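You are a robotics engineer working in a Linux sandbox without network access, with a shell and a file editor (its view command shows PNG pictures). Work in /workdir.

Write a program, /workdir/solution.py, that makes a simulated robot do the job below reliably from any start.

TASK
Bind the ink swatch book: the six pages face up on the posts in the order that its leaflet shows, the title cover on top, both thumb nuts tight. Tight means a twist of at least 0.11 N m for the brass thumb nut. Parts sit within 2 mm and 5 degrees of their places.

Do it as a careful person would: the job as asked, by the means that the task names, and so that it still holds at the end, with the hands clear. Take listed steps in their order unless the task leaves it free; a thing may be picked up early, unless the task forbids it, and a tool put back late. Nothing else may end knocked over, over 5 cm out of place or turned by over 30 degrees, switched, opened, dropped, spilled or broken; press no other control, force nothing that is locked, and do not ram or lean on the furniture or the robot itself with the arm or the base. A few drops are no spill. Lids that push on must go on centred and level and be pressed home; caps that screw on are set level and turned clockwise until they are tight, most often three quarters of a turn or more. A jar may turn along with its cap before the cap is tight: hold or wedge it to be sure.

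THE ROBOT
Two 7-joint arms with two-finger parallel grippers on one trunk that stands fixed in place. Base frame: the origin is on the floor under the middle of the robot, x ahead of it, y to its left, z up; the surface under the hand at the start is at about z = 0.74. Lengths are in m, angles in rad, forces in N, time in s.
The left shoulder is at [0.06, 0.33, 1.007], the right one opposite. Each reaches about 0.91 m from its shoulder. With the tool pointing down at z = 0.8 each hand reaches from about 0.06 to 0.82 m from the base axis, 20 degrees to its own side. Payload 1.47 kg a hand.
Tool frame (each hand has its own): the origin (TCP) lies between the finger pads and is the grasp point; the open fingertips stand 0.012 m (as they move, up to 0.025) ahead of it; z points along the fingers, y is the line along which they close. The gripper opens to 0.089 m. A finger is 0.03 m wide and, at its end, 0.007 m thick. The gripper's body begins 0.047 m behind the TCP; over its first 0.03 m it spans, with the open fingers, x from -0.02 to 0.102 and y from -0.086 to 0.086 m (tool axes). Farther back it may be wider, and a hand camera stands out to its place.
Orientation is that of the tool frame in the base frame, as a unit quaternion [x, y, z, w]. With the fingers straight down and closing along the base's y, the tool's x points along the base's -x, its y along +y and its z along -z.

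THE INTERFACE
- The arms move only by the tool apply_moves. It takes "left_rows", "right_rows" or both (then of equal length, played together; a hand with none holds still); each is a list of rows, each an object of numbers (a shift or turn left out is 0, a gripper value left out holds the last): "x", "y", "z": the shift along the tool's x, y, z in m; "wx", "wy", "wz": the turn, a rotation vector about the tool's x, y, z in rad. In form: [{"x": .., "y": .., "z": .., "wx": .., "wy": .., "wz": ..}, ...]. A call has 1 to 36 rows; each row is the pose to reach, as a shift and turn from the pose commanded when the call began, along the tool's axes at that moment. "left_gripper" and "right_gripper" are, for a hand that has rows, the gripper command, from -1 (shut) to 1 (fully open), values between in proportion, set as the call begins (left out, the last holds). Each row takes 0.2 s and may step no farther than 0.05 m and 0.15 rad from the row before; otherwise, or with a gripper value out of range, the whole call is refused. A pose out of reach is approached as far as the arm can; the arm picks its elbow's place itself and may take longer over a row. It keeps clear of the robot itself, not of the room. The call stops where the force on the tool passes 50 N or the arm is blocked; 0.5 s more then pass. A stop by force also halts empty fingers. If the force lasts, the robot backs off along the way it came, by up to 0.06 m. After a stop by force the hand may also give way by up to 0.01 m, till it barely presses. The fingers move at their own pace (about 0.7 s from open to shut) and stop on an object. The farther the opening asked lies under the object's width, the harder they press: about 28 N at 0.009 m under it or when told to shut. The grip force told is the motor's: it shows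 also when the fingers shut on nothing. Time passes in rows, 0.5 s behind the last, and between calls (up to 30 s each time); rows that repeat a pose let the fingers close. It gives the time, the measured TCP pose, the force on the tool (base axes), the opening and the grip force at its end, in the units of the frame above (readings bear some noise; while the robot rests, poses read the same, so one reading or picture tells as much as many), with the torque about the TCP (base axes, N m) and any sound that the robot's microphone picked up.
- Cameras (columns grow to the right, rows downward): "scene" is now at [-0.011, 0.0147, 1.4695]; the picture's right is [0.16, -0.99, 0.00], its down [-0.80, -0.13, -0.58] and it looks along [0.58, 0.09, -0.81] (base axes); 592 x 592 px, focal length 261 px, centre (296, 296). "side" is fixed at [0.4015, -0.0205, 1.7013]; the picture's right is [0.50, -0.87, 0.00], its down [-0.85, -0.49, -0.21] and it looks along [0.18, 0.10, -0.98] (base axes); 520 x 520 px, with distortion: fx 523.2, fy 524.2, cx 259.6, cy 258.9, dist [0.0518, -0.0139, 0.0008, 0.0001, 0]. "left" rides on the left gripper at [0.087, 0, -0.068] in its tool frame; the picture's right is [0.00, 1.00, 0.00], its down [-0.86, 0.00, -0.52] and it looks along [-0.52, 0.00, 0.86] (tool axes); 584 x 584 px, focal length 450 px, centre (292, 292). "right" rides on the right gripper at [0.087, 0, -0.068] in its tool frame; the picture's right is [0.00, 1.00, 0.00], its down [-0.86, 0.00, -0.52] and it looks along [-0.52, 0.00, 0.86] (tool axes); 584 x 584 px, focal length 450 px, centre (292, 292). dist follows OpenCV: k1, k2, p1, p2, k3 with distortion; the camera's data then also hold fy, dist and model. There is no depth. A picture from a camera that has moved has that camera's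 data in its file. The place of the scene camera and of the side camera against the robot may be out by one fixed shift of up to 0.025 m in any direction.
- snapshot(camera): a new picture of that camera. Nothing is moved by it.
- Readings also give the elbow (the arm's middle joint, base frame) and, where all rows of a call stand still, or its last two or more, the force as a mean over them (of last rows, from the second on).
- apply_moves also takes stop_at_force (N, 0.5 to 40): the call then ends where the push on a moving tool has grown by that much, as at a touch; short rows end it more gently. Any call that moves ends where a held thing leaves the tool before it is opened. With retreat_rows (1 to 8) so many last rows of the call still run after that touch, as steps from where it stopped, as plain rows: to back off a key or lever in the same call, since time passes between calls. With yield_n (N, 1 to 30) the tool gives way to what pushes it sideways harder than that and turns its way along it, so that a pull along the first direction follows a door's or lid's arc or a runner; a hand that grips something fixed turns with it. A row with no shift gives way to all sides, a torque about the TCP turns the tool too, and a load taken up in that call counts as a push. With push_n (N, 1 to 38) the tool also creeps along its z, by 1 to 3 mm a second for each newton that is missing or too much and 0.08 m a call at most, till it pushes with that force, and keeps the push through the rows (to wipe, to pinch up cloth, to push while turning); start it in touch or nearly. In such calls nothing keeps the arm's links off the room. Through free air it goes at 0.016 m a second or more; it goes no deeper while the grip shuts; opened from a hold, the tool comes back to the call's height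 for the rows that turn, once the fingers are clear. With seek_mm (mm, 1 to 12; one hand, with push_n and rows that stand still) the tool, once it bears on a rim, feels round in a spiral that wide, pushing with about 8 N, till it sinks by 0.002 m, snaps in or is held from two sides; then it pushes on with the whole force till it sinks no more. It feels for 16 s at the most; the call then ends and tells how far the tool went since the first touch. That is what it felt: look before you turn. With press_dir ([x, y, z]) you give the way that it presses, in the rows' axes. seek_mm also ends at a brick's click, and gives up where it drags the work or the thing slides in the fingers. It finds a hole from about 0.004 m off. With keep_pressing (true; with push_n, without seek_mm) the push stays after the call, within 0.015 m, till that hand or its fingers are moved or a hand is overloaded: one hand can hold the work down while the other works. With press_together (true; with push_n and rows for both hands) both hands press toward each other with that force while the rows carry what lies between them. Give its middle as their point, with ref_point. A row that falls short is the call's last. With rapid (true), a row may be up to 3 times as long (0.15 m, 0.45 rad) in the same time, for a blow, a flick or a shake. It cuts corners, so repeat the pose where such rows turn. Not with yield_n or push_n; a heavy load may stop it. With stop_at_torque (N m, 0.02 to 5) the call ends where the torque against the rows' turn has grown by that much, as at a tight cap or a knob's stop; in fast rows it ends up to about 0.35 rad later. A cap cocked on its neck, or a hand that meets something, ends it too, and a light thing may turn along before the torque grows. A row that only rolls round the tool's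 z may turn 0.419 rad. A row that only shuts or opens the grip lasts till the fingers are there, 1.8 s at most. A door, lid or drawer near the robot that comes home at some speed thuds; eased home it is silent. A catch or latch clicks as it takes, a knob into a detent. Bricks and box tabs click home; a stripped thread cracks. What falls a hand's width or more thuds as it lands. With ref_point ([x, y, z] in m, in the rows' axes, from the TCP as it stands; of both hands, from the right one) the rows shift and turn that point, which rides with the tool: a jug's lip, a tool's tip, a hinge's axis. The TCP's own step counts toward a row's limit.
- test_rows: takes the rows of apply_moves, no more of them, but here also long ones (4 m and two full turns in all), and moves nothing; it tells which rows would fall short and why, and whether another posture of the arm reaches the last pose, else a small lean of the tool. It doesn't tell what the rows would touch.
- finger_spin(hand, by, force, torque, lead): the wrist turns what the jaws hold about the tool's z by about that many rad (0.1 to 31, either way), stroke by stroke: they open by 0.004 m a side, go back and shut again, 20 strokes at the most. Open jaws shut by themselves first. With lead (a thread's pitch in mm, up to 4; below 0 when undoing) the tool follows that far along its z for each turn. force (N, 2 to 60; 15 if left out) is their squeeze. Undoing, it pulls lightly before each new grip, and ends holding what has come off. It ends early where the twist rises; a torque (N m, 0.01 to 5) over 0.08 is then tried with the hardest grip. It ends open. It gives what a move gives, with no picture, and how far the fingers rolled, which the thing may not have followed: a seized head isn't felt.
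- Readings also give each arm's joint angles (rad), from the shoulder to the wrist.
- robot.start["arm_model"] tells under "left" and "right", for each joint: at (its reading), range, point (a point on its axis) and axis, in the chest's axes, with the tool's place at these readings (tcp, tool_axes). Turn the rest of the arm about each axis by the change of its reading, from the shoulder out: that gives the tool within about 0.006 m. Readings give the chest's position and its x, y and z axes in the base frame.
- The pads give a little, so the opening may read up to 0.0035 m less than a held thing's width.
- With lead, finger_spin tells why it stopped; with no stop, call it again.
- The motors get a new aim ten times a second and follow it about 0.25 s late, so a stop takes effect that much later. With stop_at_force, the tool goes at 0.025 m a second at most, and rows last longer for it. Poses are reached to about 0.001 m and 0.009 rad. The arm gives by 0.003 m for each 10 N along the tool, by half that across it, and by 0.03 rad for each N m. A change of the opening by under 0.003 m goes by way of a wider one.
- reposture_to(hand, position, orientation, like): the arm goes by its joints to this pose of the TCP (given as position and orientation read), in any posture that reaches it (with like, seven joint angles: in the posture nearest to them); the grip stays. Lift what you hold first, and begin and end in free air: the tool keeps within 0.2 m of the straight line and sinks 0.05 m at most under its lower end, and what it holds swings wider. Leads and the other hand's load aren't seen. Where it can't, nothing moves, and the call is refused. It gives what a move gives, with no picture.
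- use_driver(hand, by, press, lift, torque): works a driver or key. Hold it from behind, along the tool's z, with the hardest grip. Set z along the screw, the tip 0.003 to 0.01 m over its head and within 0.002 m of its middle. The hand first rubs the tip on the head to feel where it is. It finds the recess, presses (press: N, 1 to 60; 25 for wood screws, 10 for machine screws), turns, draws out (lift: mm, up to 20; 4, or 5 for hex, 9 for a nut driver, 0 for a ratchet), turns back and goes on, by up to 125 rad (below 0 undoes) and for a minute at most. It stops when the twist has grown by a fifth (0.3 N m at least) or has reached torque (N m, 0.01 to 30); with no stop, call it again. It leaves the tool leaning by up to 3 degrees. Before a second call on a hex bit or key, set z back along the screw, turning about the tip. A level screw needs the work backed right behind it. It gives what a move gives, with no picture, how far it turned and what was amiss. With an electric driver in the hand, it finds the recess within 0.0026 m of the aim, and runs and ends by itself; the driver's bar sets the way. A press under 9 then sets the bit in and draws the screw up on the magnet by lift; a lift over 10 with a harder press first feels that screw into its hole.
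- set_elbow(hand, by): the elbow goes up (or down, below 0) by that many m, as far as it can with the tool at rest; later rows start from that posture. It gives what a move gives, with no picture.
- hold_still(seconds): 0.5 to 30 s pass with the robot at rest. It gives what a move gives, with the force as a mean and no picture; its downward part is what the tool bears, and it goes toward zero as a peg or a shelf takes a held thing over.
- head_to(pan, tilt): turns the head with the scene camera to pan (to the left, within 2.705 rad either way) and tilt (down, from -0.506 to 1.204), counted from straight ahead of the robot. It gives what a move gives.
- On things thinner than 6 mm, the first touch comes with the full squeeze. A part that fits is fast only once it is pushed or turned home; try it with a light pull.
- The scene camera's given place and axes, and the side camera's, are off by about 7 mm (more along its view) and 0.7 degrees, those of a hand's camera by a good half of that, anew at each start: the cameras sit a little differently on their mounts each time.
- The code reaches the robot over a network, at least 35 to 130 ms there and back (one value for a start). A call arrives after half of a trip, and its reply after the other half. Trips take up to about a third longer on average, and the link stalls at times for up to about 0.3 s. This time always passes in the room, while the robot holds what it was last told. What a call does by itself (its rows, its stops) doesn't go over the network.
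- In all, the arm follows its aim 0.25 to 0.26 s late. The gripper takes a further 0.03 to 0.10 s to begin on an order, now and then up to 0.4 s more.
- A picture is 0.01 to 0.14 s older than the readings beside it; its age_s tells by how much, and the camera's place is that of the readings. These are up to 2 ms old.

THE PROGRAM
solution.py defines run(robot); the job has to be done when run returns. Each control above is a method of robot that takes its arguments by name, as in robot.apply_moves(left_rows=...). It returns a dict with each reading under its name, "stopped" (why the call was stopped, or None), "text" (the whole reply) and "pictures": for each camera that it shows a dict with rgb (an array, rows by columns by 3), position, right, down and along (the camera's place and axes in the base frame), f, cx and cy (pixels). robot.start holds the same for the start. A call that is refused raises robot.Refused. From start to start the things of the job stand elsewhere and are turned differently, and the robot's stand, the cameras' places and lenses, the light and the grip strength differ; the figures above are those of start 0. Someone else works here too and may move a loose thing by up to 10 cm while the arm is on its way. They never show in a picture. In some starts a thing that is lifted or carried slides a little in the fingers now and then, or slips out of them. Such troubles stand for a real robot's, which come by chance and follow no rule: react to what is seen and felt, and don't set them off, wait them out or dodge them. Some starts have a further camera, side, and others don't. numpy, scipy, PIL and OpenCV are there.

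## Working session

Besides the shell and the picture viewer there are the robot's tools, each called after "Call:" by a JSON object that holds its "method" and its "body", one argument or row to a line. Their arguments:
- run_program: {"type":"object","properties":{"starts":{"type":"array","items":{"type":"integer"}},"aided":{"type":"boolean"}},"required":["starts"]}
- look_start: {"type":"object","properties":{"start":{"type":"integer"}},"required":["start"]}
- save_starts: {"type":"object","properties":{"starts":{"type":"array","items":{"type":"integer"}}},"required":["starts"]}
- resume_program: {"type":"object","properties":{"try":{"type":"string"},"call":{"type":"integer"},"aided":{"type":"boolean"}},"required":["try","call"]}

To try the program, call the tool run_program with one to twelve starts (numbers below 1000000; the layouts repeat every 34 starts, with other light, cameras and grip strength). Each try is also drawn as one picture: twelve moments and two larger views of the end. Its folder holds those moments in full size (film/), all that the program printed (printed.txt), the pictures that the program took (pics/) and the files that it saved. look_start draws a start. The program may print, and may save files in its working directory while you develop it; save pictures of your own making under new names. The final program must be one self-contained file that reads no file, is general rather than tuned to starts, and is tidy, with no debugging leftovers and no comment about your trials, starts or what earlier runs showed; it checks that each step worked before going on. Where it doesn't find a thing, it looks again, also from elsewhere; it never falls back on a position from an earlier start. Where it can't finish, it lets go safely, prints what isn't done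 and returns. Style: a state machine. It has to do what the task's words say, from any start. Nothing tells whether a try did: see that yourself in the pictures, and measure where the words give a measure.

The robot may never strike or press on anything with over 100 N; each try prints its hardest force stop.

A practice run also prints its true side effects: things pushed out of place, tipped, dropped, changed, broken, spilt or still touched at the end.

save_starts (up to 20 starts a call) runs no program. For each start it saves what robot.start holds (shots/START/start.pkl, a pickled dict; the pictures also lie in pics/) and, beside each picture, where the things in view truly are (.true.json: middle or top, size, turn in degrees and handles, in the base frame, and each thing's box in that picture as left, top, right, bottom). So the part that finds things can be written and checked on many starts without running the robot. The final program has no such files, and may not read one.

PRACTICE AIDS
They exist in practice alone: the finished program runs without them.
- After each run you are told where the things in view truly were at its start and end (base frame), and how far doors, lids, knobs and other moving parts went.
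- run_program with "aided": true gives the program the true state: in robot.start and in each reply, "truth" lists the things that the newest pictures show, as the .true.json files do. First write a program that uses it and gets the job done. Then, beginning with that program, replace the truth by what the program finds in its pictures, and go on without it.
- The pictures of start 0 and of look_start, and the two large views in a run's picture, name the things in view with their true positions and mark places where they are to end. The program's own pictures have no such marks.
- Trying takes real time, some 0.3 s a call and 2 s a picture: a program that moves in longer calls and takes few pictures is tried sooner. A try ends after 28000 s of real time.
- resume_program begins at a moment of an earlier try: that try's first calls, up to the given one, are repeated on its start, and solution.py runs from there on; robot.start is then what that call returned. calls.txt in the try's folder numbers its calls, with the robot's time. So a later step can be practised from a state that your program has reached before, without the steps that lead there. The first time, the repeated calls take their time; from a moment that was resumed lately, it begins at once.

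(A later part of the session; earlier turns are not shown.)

```bash
cd /workdir && ls && ls runs | tail -30 && grep -n -i "lean" runs/0{16,17,18,19,20}*/log.txt runs/0{16,17,18,19,20}*/printed.txt 2>/dev/null | head -40
```

```text
dev
pics
runs
shots
solution.py
src
start0
018_start159
018_start165
018_start171
018_start173
018_start176
018_start177
019_start181
019_start184
019_start187
019_start190
019_start193
019_start196
019_start199
019_start202
019_start205
019_start208
019_start211
019_start214
020_start216
020_start219
020_start222
020_start225
020_start228
020_start231
020_start234
020_start237
020_start240
020_start243
020_start246
020_start248
runs/020_start222/log.txt:612:      LEAN the right forearm leant on something, up to 53 N
runs/020_start222/log.txt:613:      LEAN hardest press of base, trunk or arm so far: 46 N
runs/020_start222/log.txt:616:      LEAN the right forearm leant on something, up to 74 N
runs/020_start222/log.txt:617:      LEAN hardest press of base, trunk or arm so far: 73 N
runs/020_start222/log.txt:620:      LEAN the right forearm leant on something, up to 70 N
runs/020_start222/log.txt:623:      LEAN the right forearm leant on something, up to 36 N
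runs/020_start222/log.txt:626:      LEAN the right forearm leant on something, up to 58 N
runs/020_start222/log.txt:629:      LEAN the right forearm leant on something, up to 32 N
runs/020_start222/log.txt:632:      LEAN the right forearm leant on something, up to 41 N
runs/020_start222/log.txt:635:      LEAN the right forearm leant on something, up to 57 N
runs/020_start222/log.txt:652:      LEAN the right forearm leant on something, up to 45 N
runs/020_start222/log.txt:654:      LEAN the right forearm leant on something, up to 57 N
runs/020_start222/log.txt:664:      LEAN the right forearm leant on something, up to 7 N
runs/020_start240/log.txt:868:      LEAN the right forearm leant on something, up to 29 N
runs/020_start240/log.txt:871:      LEAN the right forearm leant on something, up to 19 N
runs/020_start240/log.txt:891:      LEAN the right forearm leant on something, up to 27 N
runs/020_start240/log.txt:894:      LEAN the right forearm leant on something, up to 27 N
runs/020_start240/log.txt:914:      LEAN the right forearm leant on something, up to 40 N
runs/020_start240/log.txt:917:      LEAN the right forearm leant on something, up to 37 N
runs/020_start240/log.txt:921:      LEAN the right forearm leant on something, up to 14 N
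```

```bash
cd /workdir && wc -l src/*.py dev/z_dev.py && cat dev/build.sh && cat src/a_head.py src/b_arm.py
```

```text
   189 src/a_head.py
   211 src/b_arm.py
   258 src/c_view.py
   183 src/d_sheet.py
   102 src/e_nut.py
   465 src/f_plan.py
   158 src/g_work.py
   548 src/h_binder.py
   101 dev/z_dev.py
  2215 total
#!/bin/bash
cd /workdir
if [ "$1" = final ]; then cat src/[a-z]_*.py > solution.py; else cat src/[a-z]_*.py dev/z_dev.py $1 > solution.py; fi
python3 -m py_compile solution.py && python3 -m pyflakes solution.py 2>/dev/null | head; rm -rf __pycache__; wc solution.py
"""Bind the ink swatch book: six pages in the leaflet's order, the title cover, two thumb nuts.

The hand cameras are calibrated on the pages, every part is located by fitting its known shape to
pictures, and a state machine (class Binder) takes the parts one by one and checks each step.
Lengths are in m and angles in rad unless a name says otherwise.
"""
import collections
import enum
import functools
import itertools
import math

import cv2
import numpy as np
from scipy.ndimage import maximum_filter1d
from scipy.spatial.transform import Rotation

# ---------------------------------------------------------------- the kit
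PAGE_SIZE = (0.096, 0.052, 0.0024)
COVER_SIZE = (0.100, 0.056, 0.003)
BOARD_SIZE = (0.66, 0.25, 0.012)
BOARD_OFFSET = 0.035                       # from the nest to the board's middle, toward the posts
RISER_SIZE = (0.062, 0.022, 0.008)         # the block on which a sheet is laid out
HOLES = np.array([[-0.032, 0.017, 0.0], [0.032, 0.017, 0.0]])
HOLE_RADIUS = 0.003
POST_HEIGHT, POST_RADIUS, POST_TIP_RADIUS = 0.027, 0.00235, 0.0017
NEST_WALL, NEST_ARM = 0.0086, 0.024        # the corner blocks round the back cover
SWATCHES = [(0.00473, -0.02006, 0.01640, 0.00269, 0.25),                  # x0, y0, x1, y1, share of white
            (0.01816, -0.02006, 0.02987, 0.00269, 0.50),
            (0.03157, -0.02006, 0.04337, 0.00269, 0.75)]
LABEL = (-0.0337, -0.021, 0.0337, 0.004)
INKS = ("red", "green", "teal", "blue", "purple", "black")
INK_HUES = (354, 125, 184, 216, 267)       # degrees; black has none
TITLE = "title"
LEAFLET_LEAN = math.radians(33)
NUT_RADIUS, NUT_DISC = 0.010, 0.008        # the knurled disc
NUT_FOOT = 0.007                           # from the middle of the disc down to the end of the collar
NUT_SOLIDS = ((0.0095, -0.0037, 0.0037), (0.0064, -0.0066, -0.0037))      # radius and z span between the chamfers
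BORE_RADIUS = 0.0028
NUT_SLIDE = 0.0045                         # how far it slides down a post before the thread begins
THREAD_PITCH_MM = 0.8
NUT_TORQUE = 0.16                          # N m, safely over the 0.11 that counts as tight

# ---------------------------------------------------------------- the robot
HANDS = ("left", "right")
TABLE_GUESS = 0.74
PARKING = np.array([0.56, 0.30, 0.97])     # for the left hand; far enough out for the upper arm to lean forward
MAX_OPENING = 0.089
FINGER_WIDTH, FINGER_THICKNESS = 0.030, 0.007
CAMERA_PLACE = np.array([0.087, 0.0, -0.068])
CAMERA_TILT = math.atan2(0.517, 0.856)
CAMERA_AXES = np.array([[0.0, -math.cos(CAMERA_TILT), -math.sin(CAMERA_TILT)],
                        [1.0, 0.0, 0.0],
                        [0.0, -math.sin(CAMERA_TILT), math.cos(CAMERA_TILT)]])
UP = np.array([0.0, 0.0, 1.0])
DEG = math.pi / 180


# ---------------------------------------------------------------- geometry
def wrap(angle):
    return (angle + math.pi) % (2 * math.pi) - math.pi


def unit(v):
    return v / np.maximum(np.linalg.norm(v, axis=-1, keepdims=True), 1e-12)


def turn(vector):
    return cv2.Rodrigues(np.asarray(vector, float))[0]


def turn_vector(R):
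    return Rotation.from_matrix(R).as_rotvec()


def swing(a, b):
    """The shortest rotation that takes the direction a to b."""
    axis = np.cross(a, b)
    return turn(unit(axis) * math.atan2(np.linalg.norm(axis), float(a @ b)))


def upright_along(axis):
    """Axes whose z is the given unit vector."""
    return turn(UP * math.atan2(axis[1], axis[0])) @ turn([0, slope(axis), 0])


def slope(direction):
    """The angle between a unit vector and the vertical."""
    return math.acos(np.clip(direction[2], -1, 1))


def heading(angle):
    return np.array([math.cos(angle), math.sin(angle), 0.0])


def downward(yaw, pitch=0.0, roll=0.0):
    """Tool axes with the fingers down. At yaw 0 the camera is on the robot's side; pitch lowers it."""
    return turn(UP * yaw) @ np.diag([-1.0, 1.0, -1.0]) @ turn([0, -pitch, 0]) @ turn([roll, 0, 0])


class Pose:
    """A rigid placement: position p and axes R (columns)."""

    def __init__(self, p, R=None):
        self.p = np.array(p, float)
        self.R = np.eye(3) if R is None else np.array(R, float)

    def __matmul__(self, other):
        return Pose(self.p + self.R @ other.p, self.R @ other.R)

    def inverse(self):
        return Pose(-self.R.T @ self.p, self.R.T)

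    def place(self, points):
        return np.asarray(points) @ self.R.T + self.p

    def local(self, points):
        return (np.asarray(points) - self.p) @ self.R

    def shifted(self, by):
        return Pose(self.p + by, self.R)

    def raised(self, by):
        return self.shifted(UP * by)

    def nudged(self, step):
        """Shifted by step[:3] and turned by step[3:6] about its own origin, in its parent's axes."""
        return Pose(self.p + step[:3], turn(step[3:6]) @ self.R)

    @property
    def yaw(self):
        return math.atan2(self.R[1, 0], self.R[0, 0])

    @property
    def tilt(self):
        return slope(self.R[:, 2])


def level(p, yaw=0.0):
    return Pose(p, turn(UP * yaw))


def gap(a, b):
    """How far apart two poses are, with a turn counted at a lever of 0.1 m."""
    return np.linalg.norm(a.p - b.p) + 0.1 * np.linalg.norm(turn_vector(a.R.T @ b.R))


MOUNT = Pose(CAMERA_PLACE, CAMERA_AXES)


def aim(target, distance, R):
    """The tool pose with these axes whose camera looks at the target from that distance."""
    return Pose(target - R @ (distance * CAMERA_AXES[:, 2] + CAMERA_PLACE), R)


def tip_reach(opening):
    """How far the fingertips stand ahead of the TCP."""
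    return float(np.interp(opening, [0, 0.02, 0.035, 0.052, 0.06, 0.07, 0.089],
                           [0.0244, 0.0253, 0.0246, 0.0228, 0.0212, 0.0186, 0.0123]))


def sheet_size(name):
    return COVER_SIZE if name == TITLE else PAGE_SIZE


def grid(xs, ys, zs):
    return np.array(list(itertools.product(xs, ys, zs)), float)


@functools.lru_cache(maxsize=64)
def finger_points(opening):
    """Points on the ends of both fingers, in the tool frame."""
    tip, inner = tip_reach(opening), opening / 2
    across = np.linspace(-FINGER_WIDTH / 2, FINGER_WIDTH / 2, 11)
    ends = grid(across, inner + np.linspace(0, FINGER_THICKNESS, 3), [tip])
    sides = grid(across[[0, 5, 10]], [inner, inner + FINGER_THICKNESS], tip - np.array([0.004, 0.008, 0.016, 0.03]))
    backs = grid(across[[2, 5, 8]], [inner + 0.012], tip - np.array([0.016, 0.03]))
    one = np.vstack([ends, sides, backs])
    return np.vstack([one, one * [1, -1, 1]])


BODY_POINTS = np.vstack([
    grid([-0.02, 0.02], np.linspace(-0.07, 0.07, 7), [-0.03, -0.077]),
    grid([0.04, 0.07, 0.104], [-0.028, 0.0, 0.028], [-0.047, -0.085]),
    grid([-0.04, 0.04], [-0.05, 0.0, 0.05], [-0.075, -0.11, -0.15]),
    grid([-0.055, 0.055], [-0.06, 0.0, 0.06], [-0.2, -0.25, -0.3]),
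])




# ---------------------------------------------------------------- the arms
class Kinematics:
    """One arm's chain, solved with the elbow up in the plane through shoulder and wrist."""

    def __init__(self, model, chest):
        self.at = np.array(model["at"], float)
        self.limits = np.array(model["range"], float)
        self.points = chest.place(model["point"])
        self.axes = unit(np.array(model["axis"], float)) @ chest.R.T
        self.tool = chest @ Pose(model["tcp"], np.array(model["tool_axes"], float).T)
        self.shoulder = self.points[0]
        self.sign = np.sign(self.axes[0, 2])
        self.wrist_back = float(self.tool.R[:, 2] @ (self.tool.p - self.points[5]))
        self.straight = min(np.linspace(0, 1, 101), key=lambda q: -np.linalg.norm(
            self.forward([0, 0, 0, q, 0, 0, 0])[1][5] - self.shoulder))

    def forward(self, joints):
        moved, points, axes = Pose(np.zeros(3)), [], []
        for point, axis, angle in zip(self.points, self.axes, np.asarray(joints) - self.at):
            points.append(moved.place(point))
            axes.append(moved.R @ axis)
            R = turn(axis * angle)
            moved = moved @ Pose(point - R @ point, R)
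        return moved @ self.tool, np.array(points), np.array(axes)

    def azimuth(self, pose):
        wrist = pose.p - self.wrist_back * pose.R[:, 2] - self.shoulder
        return math.atan2(wrist[1], wrist[0])

    def solve(self, pose):
        """Joint angles for a tool pose, or None if it is out of reach or at a joint's limit."""
        if np.linalg.norm(pose.p - self.wrist_back * pose.R[:, 2] - self.shoulder) > 0.73:
            return None
        azimuth = self.azimuth(pose)
        joints = np.array([self.sign * azimuth, 0.5, 0, 1.6, 0, 1.0, self.sign * wrap(azimuth - pose.yaw)])
        free = [0, 1, 3, 4, 5, 6]
        for _ in range(25):
            tool, points, axes = self.forward(joints)
            error = np.r_[pose.p - tool.p, 0.3 * cv2.Rodrigues(pose.R @ tool.R.T)[0].ravel()]
            if np.linalg.norm(error) < 2e-4:
                joints[6] = wrap(joints[6])
                inside = np.all((joints > self.limits[:, 0] + 0.2) & (joints < self.limits[:, 1] - 0.2))
                return joints if inside and joints[3] > self.straight + 0.2 else None
            J = np.r_[np.cross(axes, tool.p - points).T, 0.3 * axes.T][:, free]
            step = np.linalg.solve(J.T @ J + 1e-4 * np.eye(6), J.T @ error)
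            joints[free] += step * min(1.0, 0.5 / np.abs(step).max())
        return None

    def strain(self, joints):
        """0 for an easy posture, about 1 for one that is stretched or near a limit or a singularity."""
        return (max(0.0, 1 - (joints[3] - self.straight - 0.2) / 0.35) + max(0.0, 1 - abs(joints[5]) / 0.4)
                + max(0.0, abs(joints[6]) - 2.5) + max(0.0, abs(joints[4]) - 1.6))


class Trouble(Exception):
    """A step did not go as planned."""


class Stuck(Trouble):
    """The arm did not get where it was sent."""


class Hand:
    """Moves and pictures of one hand. Poses are kept in the frame in which its camera reports."""

    def __init__(self, rig, name):
        self.rig, self.name = rig, name
        start = rig.reading
        chest = Pose(start["chest position"], np.array(start["chest axes"], float).T)
        self.kinematics = Kinematics(start["arm_model"][name], chest)
        self.mount_error = Pose(np.zeros(3))
        self.frame_error = np.zeros(3)
        self.offset = np.zeros(3)
        self.pictured = None
        self.side = np.sign(self.kinematics.shoulder[1])
        self.parking = Pose(PARKING * [1, self.side, 1], downward(math.pi))

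    @property
    def other(self):
        return next(hand for hand in self.rig.hands if hand is not self)

    def read(self, what):
        return self.rig.reading[f"{self.name}_{what}"]

    @property
    def opening(self):
        return self.read("opening")

    @property
    def pose(self):
        if self.pictured is not None:
            return self.pictured
        return Pose(self.read("position") - self.offset, Rotation.from_quat(self.read("orientation")).as_matrix())

    def look(self):
        view = View(self.rig.robot.snapshot(camera=self.name)["pictures"][self.name], self)
        self.pictured = view.tool
        self.offset += 0.4 * (self.read("position") - self.pictured.p - self.offset)
        return view

    def shift_frame(self, by):
        self.frame_error, self.offset, self.pictured = self.frame_error + by, self.offset - by, None

    def act(self, control, **arguments):
        self.pictured = None
        return self.rig.act(control, **arguments)

    def play(self, poses, opening=None, **options):
        """Run through the poses, one a row. Returns why the move was stopped, or None."""
        start, rows = self.pose, []
        for pose in poses:
            row = np.r_[start.local(pose.p), turn_vector(start.R.T @ pose.R)]
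            rows.append(dict(zip(("x", "y", "z", "wx", "wy", "wz"), row.tolist())))
        options[f"{self.name}_rows"] = rows
        if opening is not None:
            options[f"{self.name}_gripper"] = float(np.clip(2 * opening / MAX_OPENING - 1, -1, 1))
        return self.act("apply_moves", **options)["stopped"]

    def spin_and_lean(self, pose):
        """Split an orientation into a lean and a yaw that is counted within the last joint's range."""
        lean, middle = swing(-UP, pose.R[:, 2]), self.kinematics.azimuth(pose) + math.pi
        if np.linalg.norm(pose.p[:2] - self.pose.p[:2]) < 0.02 and np.trace(pose.R.T @ self.pose.R) > 2.99:
            middle -= self.kinematics.sign * self.read("joint angles")[6]
        upright = lean.T @ pose.R
        return middle + wrap(math.atan2(-upright[1, 0], -upright[0, 0]) - middle), turn_vector(lean)

    def between(self, start, goal, step):
        """Poses along a straight line; the hand turns the way that the last joint allows."""
        (yaw0, lean0), (yaw1, lean1) = self.spin_and_lean(start), self.spin_and_lean(goal)

        def poses(count):
            return [Pose(start.p + t * (goal.p - start.p), turn(lean0 + t * (lean1 - lean0)) @ downward(yaw0 + t * (yaw1 - yaw0)))
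                    for t in np.arange(count + 1) / count]
        rough = poses(8)
        angle = 8 * max(np.linalg.norm(turn_vector(a.R.T @ b.R)) for a, b in zip(rough, rough[1:]))
        return poses(max(1, math.ceil(np.linalg.norm(goal.p - start.p) / step), math.ceil(angle / 0.135)))[1:]

    def move(self, *goals, step=0.04, settle=1, opening=None, **options):
        """Go through the goals on straight lines. Returns why the move was stopped, or None."""
        poses = [self.pose]
        for goal in goals:
            poses += self.between(poses[-1], goal, step)
        poses = poses[1:] + [poses[-1]] * settle
        while poses:
            start = self.pose
            count = next((i for i, pose in enumerate(poses[:36])
                          if np.linalg.norm(turn_vector(start.R.T @ pose.R)) > 2.8), 36)
            if np.linalg.norm(poses[0].p - start.p) > 0.049 or np.linalg.norm(turn_vector(start.R.T @ poses[0].R)) > 0.148:
                raise Stuck("the arm fell short of its way")
            stopped = self.play(poses[:count], opening, **options)
            if stopped:
                return stopped
            poses, opening = poses[count:], None
        return None

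    def travel(self, *goals, opening=None):
        """Go through the goals in free air, and make sure that the hand has arrived with its elbow up."""
        goal, stopped = goals[-1], self.move(*goals, opening=opening)
        if stopped:
            raise Trouble(stopped)
        joints = self.kinematics.solve(goal)
        if joints is not None:
            elbow = self.kinematics.forward(joints)[1][3]
            if np.linalg.norm(self.read("elbow") - elbow) > 0.08:
                self.act("set_elbow", hand=self.name, by=float(max(0.005, elbow[2] - self.read("elbow")[2])))
        for _ in range(2):
            if gap(self.pose, goal) < 0.005:
                return
            stopped = self.move(goal)
            if stopped:
                raise Trouble(stopped)
        if gap(self.pose, goal) > 0.02:
            raise Stuck("the arm does not get to its place")

    def lower(self, goal, force, gently=0.006):
        """Go straight to the goal, the last part slowly, and stop at a touch. Returns why it stopped, or None."""
        start = self.pose
        length = np.linalg.norm(goal.p - start.p)
        brake = Pose(goal.p + (start.p - goal.p) * min(1.0, gently / max(length, 1e-6)), goal.R)
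        poses = self.between(start, brake, 0.005) + self.between(brake, goal, max(0.0012, gently / 16))
        return self.play(poses + [goal], stop_at_force=force)

    def holds(self, width):
        return self.read("grip_force") > 5 and abs(self.opening - width) < 0.005

    def set_opening(self, opening, **options):
        return self.play([self.pose], opening, **options)

    def reposture(self, goal):
        joints = self.kinematics.solve(goal)
        stopped = self.act("reposture_to", hand=self.name, position=goal.p.tolist(),
                           orientation=Rotation.from_matrix(goal.R).as_quat().tolist(), like=joints.tolist())["stopped"]
        if stopped:
            raise Trouble(stopped)


class Rig:
    """The robot and its latest readings."""

    def __init__(self, robot):
        self.robot = robot
        self.reading = robot.start
        self.hands = [Hand(self, name) for name in HANDS]

    def act(self, control, **arguments):
        self.reading = {**self.reading, **getattr(self.robot, control)(**arguments)}
        return self.reading
```

```bash
cd /workdir && cat src/f_plan.py
```

```text
# ---------------------------------------------------------------- the scene
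ELBOW_ROOM = BOARD_SIZE[0] / 2 + 0.11      # how far to the side of the board's middle a wrist or an elbow may go


class Scene:
    """Where everything is, as far as it is known."""

    def __init__(self):
        self.cover = None
        self.board = None
        self.leaflet_foot = 0.0
        self.risers = {}                   # by the name of the sheet that was laid out on each
        self.sheets = {}                   # the loose ones, by name
        self.bound = []                    # the names of those on the posts
        self.nuts = []                     # the loose ones
        self.on_post = [None, None]        # the nut that sits on each post

    def set_cover(self, cover):
        self.cover = cover
        self.board = level(cover.pose.place([0, BOARD_OFFSET, -COVER_SIZE[2]]), cover.pose.yaw)

    def put_riser_under(self, sheet):
        self.risers[sheet.name] = level([*sheet.pose.p[:2], self.board.p[2] + RISER_SIZE[2]], sheet.pose.yaw)

    def threaded(self, sheet):
        """Whether the posts are in both holes of a sheet, if only with their tips."""
        off = sheet.pose.place(HOLES) - [self.post(0), self.post(1)]
        return np.linalg.norm(off[:, :2], axis=1).max() < HOLE_RADIUS and off[:, 2].max() < 0.004

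    def nuts_near(self, place, radius):
        return [nut for nut in self.nuts if np.linalg.norm((nut.pose.p - place)[:2]) < radius]

    def post_under(self, nut):
        """The index of the post that a nut sits on, or None."""
        return next((index for index in (0, 1) if np.linalg.norm((nut.pose.p - self.post(index))[:2]) < 0.006
                     and (self.on_post[index] or slope(nut.axis) < 12 * DEG)), None)

    @property
    def stack(self):
        return sum(sheet_size(name)[2] for name in self.bound)

    @property
    def post_top(self):
        return self.cover.pose.p[2] + POST_HEIGHT

    def post(self, index):
        return self.cover.pose.place(HOLES[index] + UP * POST_HEIGHT)

    def seat(self, name):
        """Where this sheet belongs if it is the next one on the stack."""
        return self.cover.pose.raised(self.stack + sheet_size(name)[2])

    def leaflet(self, lean):
        """A plane through the leaflet's foot, leaning back by that much: x to the right, y up along it."""
        return self.board @ Pose([0, self.leaflet_foot, -BOARD_SIZE[2]], turn([math.pi / 2 - lean, 0, 0]))

    def solids(self):
        """Everything that stands on the table: its owner, the middle of its top, its length and its width."""
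        yield "board", self.board, BOARD_SIZE
        yield "leaflet", self.leaflet(LEAFLET_LEAN - 5 * DEG) @ Pose([0, 0.17, 0]), (1.0, 0.34)
        yield "nest", self.cover.pose, np.add(COVER_SIZE, 2 * NEST_WALL)
        yield "stack", self.cover.pose.raised(self.stack), sheet_size(self.bound[-1]) if self.bound else COVER_SIZE
        for riser in self.risers.values():
            yield "riser", riser, RISER_SIZE
        for sheet in self.sheets.values():
            yield sheet.name, sheet.pose, sheet.size
        for index, nut in enumerate(self.on_post):
            yield index, level(self.post(index)), (2 * POST_RADIUS,) * 2
            if nut:
                yield index, level(nut.pose.p + UP * NUT_DISC / 2), (2 * NUT_RADIUS,) * 2
        for nut in self.nuts:
            yield nut, level(nut.pose.p + UP * NUT_RADIUS), (2.2 * NUT_RADIUS,) * 2

    def heights(self, points, without=None):
        """How far each point is above what lies under it."""
        heights = points[..., 2] - self.board.p[2] + BOARD_SIZE[2]
        for owner, top, size in self.solids():
            if owner != without:
                local = top.local(points)
                over = (np.abs(local[..., 0]) < size[0] / 2 + 0.001) & (np.abs(local[..., 1]) < size[1] / 2 + 0.001)
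                heights = np.where(over, np.minimum(heights, local[..., 2]), heights)
        return heights

    def room(self, pose, openings, without=None):
        """How far a hand could sink from this pose before it meets something; its body keeps a margin."""
        fingers = np.vstack([finger_points(opening) for opening in openings])
        heights = self.heights(pose.place(np.vstack([fingers, BODY_POINTS])), without)
        return min(heights[:len(fingers)].min(), heights[len(fingers):].min() - 0.006)

    def effort(self, hand, pose):
        """How hard it is for the arm to take this pose: infinite if it can't, or if it would stick out past the work."""
        wrist = self.board.local(pose.p - hand.kinematics.wrist_back * pose.R[:, 2])
        joints = hand.kinematics.solve(pose) if abs(wrist[0]) < ELBOW_ROOM else None
        if joints is None:
            return math.inf
        shoulder, elbow = np.abs(self.board.local(hand.kinematics.forward(joints)[1][[0, 3]])[:, 0])
        lean_back = max(0.0, -joints[1])
        if elbow + 0.2 * lean_back > max(shoulder, ELBOW_ROOM):
            return math.inf
        other = hand.other.parking
        if min(np.linalg.norm((point - other.p)[:2]) for point in (pose.p, self.board.place(wrist))) < 0.22:
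            return math.inf
        return hand.kinematics.strain(joints) + 2 * lean_back

    def free_spots(self, radius):
        """Level places with nothing else within the radius."""
        spots = self.board.place(grid(np.arange(-0.3, 0.301, 0.03), np.arange(-0.26, 0.1, 0.02), [0]))
        around = np.vstack([np.zeros(3), *(radius * part * ring(16) for part in (0.35, 0.7, 1))])
        heights = self.heights(spots[:, None] + around)
        flat = np.ptp(heights, axis=1) < 0.0005
        return spots[flat] - np.outer(heights[flat, 0], UP)


# ---------------------------------------------------------------- choosing grasps
GRIP_DEPTH = 0.0065                        # how far the fingertips reach below a sheet where there is room
FINGER_GAP = 0.0012                        # the least room left under the fingertips
SPIN_DEPTH = 0.0048                        # how far they reach below the middle of a nut that they turn
STROKE = 2.1                               # how far they turn it with one grip
TRAVEL_GAP = 0.012
NUT_OPENING = 2 * NUT_RADIUS + 0.010
Grasp = collections.namedtuple("Grasp", "hand pose width opening touch then")
Push = collections.namedtuple("Push", "hand pose shift touch")


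def cheapest(options, assess):
    """Of (cost, ...) options the result with the least cost in all; assess gives an option's further cost and result."""
    best, result = math.inf, None
    for cost, *option in sorted(options, key=lambda option: option[0]):
        if cost >= best:
            break
        further, outcome = assess(*option)
        if cost + further < best:
            best, result = cost + further, outcome
    return result


def times_tried(pose, tried):
    return sum(np.linalg.norm(pose.p - other.p) < 0.012 for other in tried)


def pad_middle(pitch, height, opening):
    """The middle of the line in which a level plane, this high over the finger's lowest point, cuts its pad."""
    tip, x = tip_reach(opening), np.linspace(-FINGER_WIDTH / 2, FINGER_WIDTH / 2, 31)
    z = tip + (FINGER_WIDTH / 2 * abs(math.sin(pitch)) - x * math.sin(pitch) - height) / math.cos(pitch)
    return np.array([x[z <= tip].mean(), 0, z[z <= tip].mean()])


def threading_pose(scene, hand, name, grip, width):
    """The tool pose in which to let go of a sheet held as grip (its pose in the tool frame), and its cost."""
    best = math.inf, None
    for lean in (0, -4, 4, -8, 8):
        hinge = Pose(HOLES.mean(axis=0))
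        pose = scene.seat(name) @ hinge @ Pose(np.zeros(3), turn([lean * DEG, 0, 0])) @ hinge.inverse() @ grip.inverse()
        lift = max(0.0008 + 0.045 * abs(math.sin(lean * DEG)), FINGER_GAP - scene.room(pose, (width, width + 0.012)))
        if POST_HEIGHT - scene.stack - lift > 0.003:
            cost = scene.effort(hand, pose.raised(lift)) + 0.25 * abs(lean)
            best = min(best, (cost, pose.raised(lift)), key=lambda item: item[0])
        if best[0] < 1:
            break
    return best


def plan_sheet_grasp(scene, sheet, hands, failed, daring, near=None):
    """A grasp across the sheet from which it can go onto the posts, or else at least be moved (then is None).

    Where there is no room under the sheet's edges, the fingers touch the ground before they close.
    Only a daring grasp does so askew or at a sloping sheet, or takes a sheet by its very end.
    """
    pose = sheet.pose if sheet.pose.tilt > 2.5 * DEG else level(sheet.pose.p, sheet.pose.yaw)
    sag = abs(pose.R[2, 1])
    steep = sag > (0.34 if daring else 0.17)
    unrolled = swing(pose.R[:, 1], unit(np.cross(UP, pose.R[:, 0]))) @ pose.R
    frames = [pose] + [Pose(pose.p - UP * sag * sheet.size[1] / 2, unrolled)] * int(sag > 0.04 and not steep)
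    skews = (0, -8, 8) + (-16, 16, -22, 22) * int(not steep)
    shifts = (0, -0.012, 0.012, -0.024, 0.024, -0.034, 0.034) + (-0.043, 0.043) * daring

    def assess(hand, frame, side, pitch, skew, shift, play):
        R = downward(side + skew, pitch)
        if near and np.linalg.norm(turn_vector(near.R.T @ frame.R @ R)) > 0.1:
            return math.inf, None
        width = sheet.size[1] * (frame.R[:, 1] @ pose.R[:, 1])
        opening = width / math.cos(skew) + FINGER_WIDTH * abs(math.tan(skew)) + 2 * play
        middle = pad_middle(pitch, GRIP_DEPTH + sheet.size[2] / 2, width)
        tool = frame @ Pose(np.array([shift, 0, -sheet.size[2] / 2]) - R @ middle, R)
        room = scene.room(tool, (width, opening), sheet.name)
        depth = GRIP_DEPTH + min(0, room - FINGER_GAP)
        touch = depth < 0.0008
        if depth < (0.0015 if steep or (abs(skew) > 10 * DEG and not daring) else -0.002):
            return math.inf, None
        if touch and scene.room(tool, (opening,), sheet.name) - room > tip_reach(width) - tip_reach(opening) + 0.0015:
            return math.inf, None
        tool = tool.raised(-room if touch else GRIP_DEPTH - depth)
        off_middle = abs(pose.local(tool.place(pad_middle(pitch, max(depth, 0) + sheet.size[2] / 2, width)))[0])
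        if off_middle > max(shifts) + 0.002:
            return math.inf, None
        cost = scene.effort(hand, tool) + 1 - depth / GRIP_DEPTH + touch * (0.7 + 3 * abs(pitch))
        if cost == math.inf:
            return cost, None
        cost += 14 * max(0.0, off_middle - abs(shift)) + times_tried(tool, failed)
        further, then = max((threading_pose(scene, hand, sheet.name, tool.inverse() @ pose @ level([0, 0, 0], squared), width)
                             for squared in {0.0, skew}), key=lambda item: item[0])
        return cost + min(further, 4), Grasp(hand, tool, width, opening, touch, then)

    options = [(0.012 * abs(pitch) * (1 + (pitch > 0)) + 0.1 * abs(skew) + 14 * abs(shift) + 0.3 * (play < 0.005),
                hand, frame, side, pitch * DEG, skew * DEG, shift, play)
               for hand, frame, side, pitch, skew, shift, play in itertools.product(
                   hands, frames, (0, math.pi), (0, -10, -20, -30, -40, 10, 20), skews, shifts, (0.006, 0.003))]
    return cheapest(options, assess)


def push_costs(scene, sheet, shifts, flat):
    """For shifts along a line, by which the sheet would come to lie as flat so shifted: how bad each one is.

    What counts are steps up on the way, and bumps at the end under the sheet and where the fingers could grasp it.
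    A leaning sheet goes only a short way uphill, or it would tip over.
    """
    x, y = np.array(sheet.size[:2]) / 2 - 0.002

    def patch(pose, x, y, along=0.0):
        return pose.place(grid(along + np.linspace(-x, x, 25), np.linspace(-y, y, 14), [-sheet.size[2]]))

    def ground(points):
        return points[:, 2] - scene.heights(shifts[:, None] + points, sheet.name)

    way, lengths = unit(shifts[0]), np.linalg.norm(shifts, axis=1)
    underside = patch(sheet.pose, x, y)
    leading = underside[underside @ way > (underside @ way).max() - 0.008]
    uphill = sheet.pose.R[:, 2] @ way < -0.15
    ahead = np.maximum(ground(leading), leading[:, 2] if uphill else 0.0)
    steps = (ahead - np.minimum.accumulate(ahead)).max(axis=1) + uphill * np.where(lengths > 0.02, 1.0, 0.003)
    floor = ground(patch(flat, 0.012, 0.003)).min(axis=1)
    beside = np.min([ground(patch(flat, 0.6 * FINGER_WIDTH, y + 0.02, along)).max(axis=1) + 0.1 * abs(along)
                     for along in (0, -0.024, 0.024)], axis=0)
    under = ground(patch(flat, x, y)).max(axis=1)
    bumps = maximum_filter1d(np.maximum(beside, under) - floor, 4, mode="constant", cval=1.0)
    return 300 * np.maximum.accumulate(steps) + 150 * bumps + 3 * (under > scene.post_top - 0.001) + 5 * lengths


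def plan_push(scene, sheet, hands, earlier):
    """How the back of the shut fingers can push a sheet by an edge to a better place; None if they can't."""
    def assess(hand, R, point, way, length):
        height, overhang = scene.heights(point, sheet.name), -(R[:, 2] @ way)
        behind = 0.004 + 0.005 * (height > 0.011) + height * overhang
        front = [pad_middle(math.asin(-R[2, 0]), 0.002, 0)[0], FINGER_THICKNESS * np.sign(R[:, 1] @ way), tip_reach(0)]
        tool, shift = Pose(point - way * behind - R @ front, R), way * (behind + length)
        rooms = [scene.room(tool.shifted(way * gone), (0.0,), sheet.name) for gone in np.arange(0, behind + length + 0.004, 0.004)]
        touch = min(rooms) < sheet.size[2] + 0.003
        if touch and (min(rooms) < sheet.size[2] - 0.0015 or rooms[0] > min(rooms) + 0.001):
            return math.inf, None
        tool = tool.raised(FINGER_GAP * (not touch) - min(rooms))
        cost = max(scene.effort(hand, tool), scene.effort(hand, tool.shifted(shift)))
        return cost + times_tried(tool, [push.pose for push in earlier]), Push(hand, tool, shift, touch)

    options, lengths = [], np.arange(0.001, 0.115, 0.003)
    for axis, sign in itertools.product((0, 1), (1, -1)):
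        half, along = sheet.size[axis] / 2, sheet.pose.R[:, 1 - axis]
        edge = sheet.pose.p + sign * half * sheet.pose.R[:, axis]
        way = unit(np.cross(UP, along))
        way *= np.sign(way @ (sheet.pose.p - edge))
        costs = push_costs(scene, sheet, np.outer(lengths, way), level(edge + half * way, sheet.pose.yaw))
        costs += 2 * sum(unit(push.shift) @ way > 0.9 for push in earlier)
        for k, (rank, hand), side, pitch, roll, aside in itertools.product(
                np.argsort(costs)[:3], enumerate(hands), (90, 270), (0, -10, -20), (0, 15, 30), (0, -0.01, 0.01)):
            R = turn(np.cross(UP, way) * roll * DEG) @ downward(math.atan2(way[1], way[0]) + side * DEG, pitch * DEG)
            cost = costs[k] + 0.1 * rank + 0.04 * abs(pitch) + 0.02 * abs(roll - max(0, sheet.pose.tilt / DEG - 25)) + 30 * abs(aside)
            options.append((cost, hand, R, edge + aside * along, way, lengths[k]))
    return cheapest(options, assess)


def nut_height(tilt):
    """How high the middle of a nut's disc is when it touches a level surface at this tilt."""
    down, out = math.cos(tilt), math.sin(tilt)
    return max(NUT_FOOT * down + NUT_SOLIDS[1][0] * out, NUT_DISC / 2 * abs(down) + NUT_RADIUS * out)


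def upright_pitch(axis):
    """The tool's pitch at which this axis, given in the tool frame, points up."""
    return math.atan2(-axis[0], -axis[2])


def nut_on_post_pose(scene, hand, index, grip, room=FINGER_GAP):
    """The tool pose that has a nut held as grip upright on a post's tip, and its cost."""
    pitch = upright_pitch(grip.R[:, 2])
    best = math.inf, None
    for yaw in np.arange(0, 360, 15) * DEG:
        R = downward(yaw, pitch)
        R = swing(R @ grip.R[:, 2], UP) @ R
        pose = Pose(scene.post(index) + UP * NUT_FOOT - R @ grip.p, R)
        if scene.room(pose.raised(-NUT_SLIDE), (2 * NUT_RADIUS, NUT_OPENING), index) > room:
            cost = scene.effort(hand, pose) + 0.08 * np.linalg.norm(turn_vector(hand.pose.R.T @ R))
            best = min(best, (cost, pose), key=lambda item: item[0])
    return best


def nut_rest_pose(scene, hand, grip, pitch):
    """The tool pose of that pitch that sets a nut held as grip down on a free spot, and its cost."""
    def assess(spot, R):
        pose = Pose(spot + UP * nut_height(slope(R @ grip.R[:, 2])) - R @ grip.p, R)
        lack = 0.0005 - scene.room(pose, (2 * NUT_RADIUS, NUT_OPENING))
        if lack > 0.002:
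            return math.inf, None
        pose = pose.raised(max(lack, 0))
        cost = scene.effort(hand, pose)
        return cost, (cost, pose)

    easy = hand.kinematics.shoulder[:2] * [1, 0.5] + [0.46, 0]
    spots = sorted(scene.free_spots(0.04), key=lambda spot: np.linalg.norm(spot[:2] - easy))[:60:5]
    options = [(2 * np.linalg.norm(spot[:2] - easy), spot, downward(yaw * DEG, pitch))
               for spot in spots for yaw in range(0, 360, 30)]
    return cheapest(options, assess) or (math.inf, None)


def plan_nut_grasp(scene, nut, hands, index, failed):
    """A grasp on the rim. If the nut can't go onto the post from it, then is the pitch at which to set it down:
    near enough to upright to settle so, or else on its rim."""
    tilt = slope(nut.axis)
    axis = UP if tilt < 9 * DEG else -UP if tilt > 171 * DEG else nut.axis
    yaws = np.arange(0, 360, 15) * DEG if abs(axis[2]) == 1 else math.atan2(axis[1], axis[0]) + np.array([0, math.pi])
    tip = tip_reach(2 * NUT_RADIUS)
    rests, posts = {}, {}

    def outcomes(held, x, depth):
        """The ways to go on with the nut's axis as held, by their costs: None for the post, or a pitch."""
        upright = upright_pitch(held)

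        def hang(pitch):
            return FINGER_WIDTH / 2 * abs(math.sin(pitch)) - x * math.sin(pitch) + depth * math.cos(pitch)
        if -50 * DEG < upright < 22 * DEG and hang(upright) < NUT_FOOT + 0.003:
            yield 0.5 * abs(upright), None
        for pitch in np.arange(-70, 31, 5) * DEG:
            left = slope(downward(0, pitch) @ held)
            if hang(pitch) < nut_height(left) - 0.0005:
                if left < 27 * DEG:
                    yield 2 + 0.5 * abs(pitch) + 2 * left, pitch
                elif tilt > 115 * DEG and 55 * DEG < left < 106 * DEG:
                    yield 2 + 0.5 * abs(pitch) + 3 * max(0, left - math.pi / 2), pitch

    def assess(hand, R, point, then):
        tool = Pose(nut.pose.p - R @ point, R)
        if scene.room(tool, (2 * NUT_RADIUS, NUT_OPENING), nut) < 0.0009:
            return math.inf, None
        cost = scene.effort(hand, tool) + 0.05 * np.linalg.norm(turn_vector(hand.pose.R.T @ R))
        if cost == math.inf:
            return cost, None
        cost += 0.5 * sum(np.linalg.norm(turn_vector(other.R.T @ R)) < 0.4 for other in failed)
        grip = Pose(point, R.T @ upright_along(axis))
        key = hand, round(math.atan2(grip.R[0, 2], grip.R[2, 2]), 2) if then is None else then
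        if then is None and key not in posts:
            posts[key] = nut_on_post_pose(scene, hand, index, grip)[0]
        if then is not None and key not in rests:
            rests[key] = nut_rest_pose(scene, hand, grip, then)[0]
        return cost + (posts if then is None else rests)[key], Grasp(hand, tool, 2 * NUT_RADIUS, NUT_OPENING, False, then)

    options, ways = [], {}
    for yaw, pitch in itertools.product(yaws, np.arange(-70, 31, 5) * DEG):
        R = downward(yaw, pitch)
        held = R.T @ axis
        key = round(math.atan2(held[0], held[2]), 2)
        if key not in ways:
            ways[key] = []
            for x, depth in itertools.product((0, -4, 4, -7, 7, -10, 10, -12, 12, -13), (1.5, 2, 3, 4, 5, 6, 8)):
                point = np.array([x / 1000, 0, tip - depth / 1000])
                line = point + np.outer(np.linspace(-0.005, 0.005, 11), held)
                inset = np.minimum(FINGER_WIDTH / 2 - np.abs(line[:, 0]), tip - line[:, 2])
                hold = np.clip(inset / 0.002 + 0.5, 0, 1).mean()
                onward = sorted(outcomes(held, x / 1000, depth / 1000), key=lambda way: way[0])
                ways[key] += [(cost + 3 * (1 - hold) + 0.01 * abs(x) + 0.08 * max(0, abs(x) - 8) + 0.1 * max(0, 4 - depth), point, then)
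                              for cost, then in onward[:2] if hold > 0.6]
        options += [(cost + 0.5 * abs(pitch), hand, R, point, then) for cost, point, then in ways[key] for hand in hands]
    return cheapest(options, assess)


def plan_nut_rescue(scene, nut, hands, failed):
    """Any grasp, on the rim or across the faces, by which a nut that is hemmed in can be taken to a free spot."""
    flat = abs(nut.axis[2]) > math.cos(25 * DEG)
    azimuth = math.degrees(math.atan2(nut.axis[1], nut.axis[0]))
    holds = [(yaw, 2 * NUT_RADIUS, nut.pose.p) for yaw in (range(0, 360, 15) if flat else (azimuth, azimuth + 180))]
    if abs(nut.axis[2]) < 0.5:
        holds += [(azimuth + side, NUT_FOOT + NUT_DISC / 2, nut.pose.place(UP * (NUT_DISC / 2 - NUT_FOOT) / 2)) for side in (90, 270)]

    def assess(hand, tool, width, opening, pitch):
        if scene.room(tool, (width, opening), nut) < 0.0009:
            return math.inf, None
        cost = scene.effort(hand, tool) + sum(gap(tool, other) < 0.03 for other in failed)
        return cost, Grasp(hand, tool, width, opening, False, pitch)

    options = []
    for (yaw, width, middle), pitch, x, depth, play in itertools.product(
            holds, (0, -15, -30), (0, -6, 6, -10, 10, -12, 12), (5, 3, 1.5, 0)[:3 + flat], (0.005, 0.003)):
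        R = downward(yaw * DEG, pitch * DEG)
        tool = Pose(middle - R @ [x / 1000, 0, tip_reach(width) - depth / 1000], R)
        cost = 0.02 * abs(pitch) + 0.08 * abs(x) + 0.2 * (5 - depth) + 0.3 * (play < 0.005)
        options += [(cost, hand, tool, width, width + 2 * play, pitch * DEG) for hand in hands]
    return cheapest(options, assess)


def round_nut(middle, R, angle=0.0):
    """The tool pose with these axes, swung about the vertical by the angle, that has the fingers round an upright nut."""
    depth = SPIN_DEPTH - FINGER_WIDTH / 2 * abs(R[2, 0])
    R = turn(UP * angle) @ R
    return Pose(middle - R[:, 2] * (tip_reach(2 * NUT_RADIUS) - depth), R)


def plan_turning(scene, hands, middle):
    """A hand and its axes in the middle of a stroke that turns a nut: upright if an arm gets there so. Else None."""
    def assess(hand, lean):
        R = downward(hand.kinematics.azimuth(Pose(middle, downward(0))) + math.pi, -lean)
        return max(scene.effort(hand, round_nut(middle, R, angle)) for angle in (-STROKE / 2, 0, STROKE / 2)), (hand, R)

    return cheapest([(0.5 * rank + (lean > 0) + 0.05 * lean, hand, lean * DEG)
                     for (rank, hand), lean in itertools.product(enumerate(hands), (0, 6, 9, 12, 15))], assess)


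def sheet_rest_pose(scene, hand, name, grip, width):
    """The tool pose in which to lay a sheet held as grip on an empty riser, or else on a free spot; None if there is none."""
    size = sheet_size(name)
    underside = grid(np.linspace(-0.55, 0.55, 9) * size[0], np.linspace(-0.55, 0.55, 5) * size[1], [-size[2]])

    def assess(place):
        pose = place @ grip.inverse()
        if scene.heights(place.place(underside)).min() < -0.001:
            return math.inf, None
        lift = max(0.001, FINGER_GAP - scene.room(pose, (width, width + 0.012)))
        return scene.effort(hand, pose.raised(lift)) + 100 * lift, pose.raised(lift)

    places = [(0, riser) for riser in scene.risers.values()] + [(1, level(spot, scene.board.yaw)) for spot in scene.free_spots(0.065)[::3]]
    return cheapest([(cost + 2 * np.linalg.norm(place.p - scene.cover.pose.p), place @ level(UP * size[2], yaw))
                     for cost, place in places for yaw in (0, math.pi)], assess)


def viewpoint(scene, hands, target, distance, yaw, pitch):
    """A hand and a tool pose, near this yaw and pitch, whose camera looks at the target; None if there is none."""
    def assess(hand, pose):
        if scene.room(pose, (MAX_OPENING, hand.opening)) < 0.012:
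            return math.inf, None
        return scene.effort(hand, pose), (hand, pose)

    return cheapest([(0.6 * rank + 0.02 * abs(more_yaw) + 0.03 * abs(more_pitch) + 0.03 * abs(roll), hand,
                      aim(target, distance, downward(yaw + more_yaw * DEG, pitch + more_pitch * DEG, roll * DEG)))
                     for (rank, hand), more_yaw, more_pitch, roll in itertools.product(
                         enumerate(hands), (0, 20, -20, 40, -40), (0, -15, 15, -30), (0, 15, -15, 30, -30))], assess)


def route(scene, hand, goal, openings, load):
    """Corners of a way to the goal that passes over everything, also with a load (points in the tool frame)."""
    start = hand.pose
    if np.linalg.norm(goal.p[:2] - start.p[:2]) < 0.008 and np.linalg.norm(turn_vector(start.R.T @ goal.R)) < 0.1:
        return [goal]
    points = np.vstack([finger_points(opening) for opening in openings] + [BODY_POINTS, load])
    hang = max(-(points @ pose.R[2]).min() for pose in [start] + hand.between(start, goal, 1.0))
    height = scene.post_top + NUT_FOOT * any(scene.on_post) + TRAVEL_GAP + hang
    best = -math.inf, None
    for back, higher in itertools.product((0, 0.05, 0.1, 0.15), (0, 0.04)):
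        corners = [Pose([*pose.p[:2], max(pose.p[2], height + higher)], pose.R) for pose in (start, goal)]
        if back:
            corners[1:1] = [corner.shifted(-back * scene.board.R[:, 1]) for corner in corners]
        poses = [pose for a, b in zip(corners, corners[1:]) for pose in hand.between(a, b, 0.03)]
        room = min(scene.heights(pose.place(points)).min() for pose in poses)
        best = max(best, (room, corners), key=lambda item: item[0])
        if room > 0.8 * TRAVEL_GAP:
            break
    corners = best[1] + [goal]
    return [b for a, b in zip([start] + corners, corners) if gap(a, b) > 0.002] or [goal]
```

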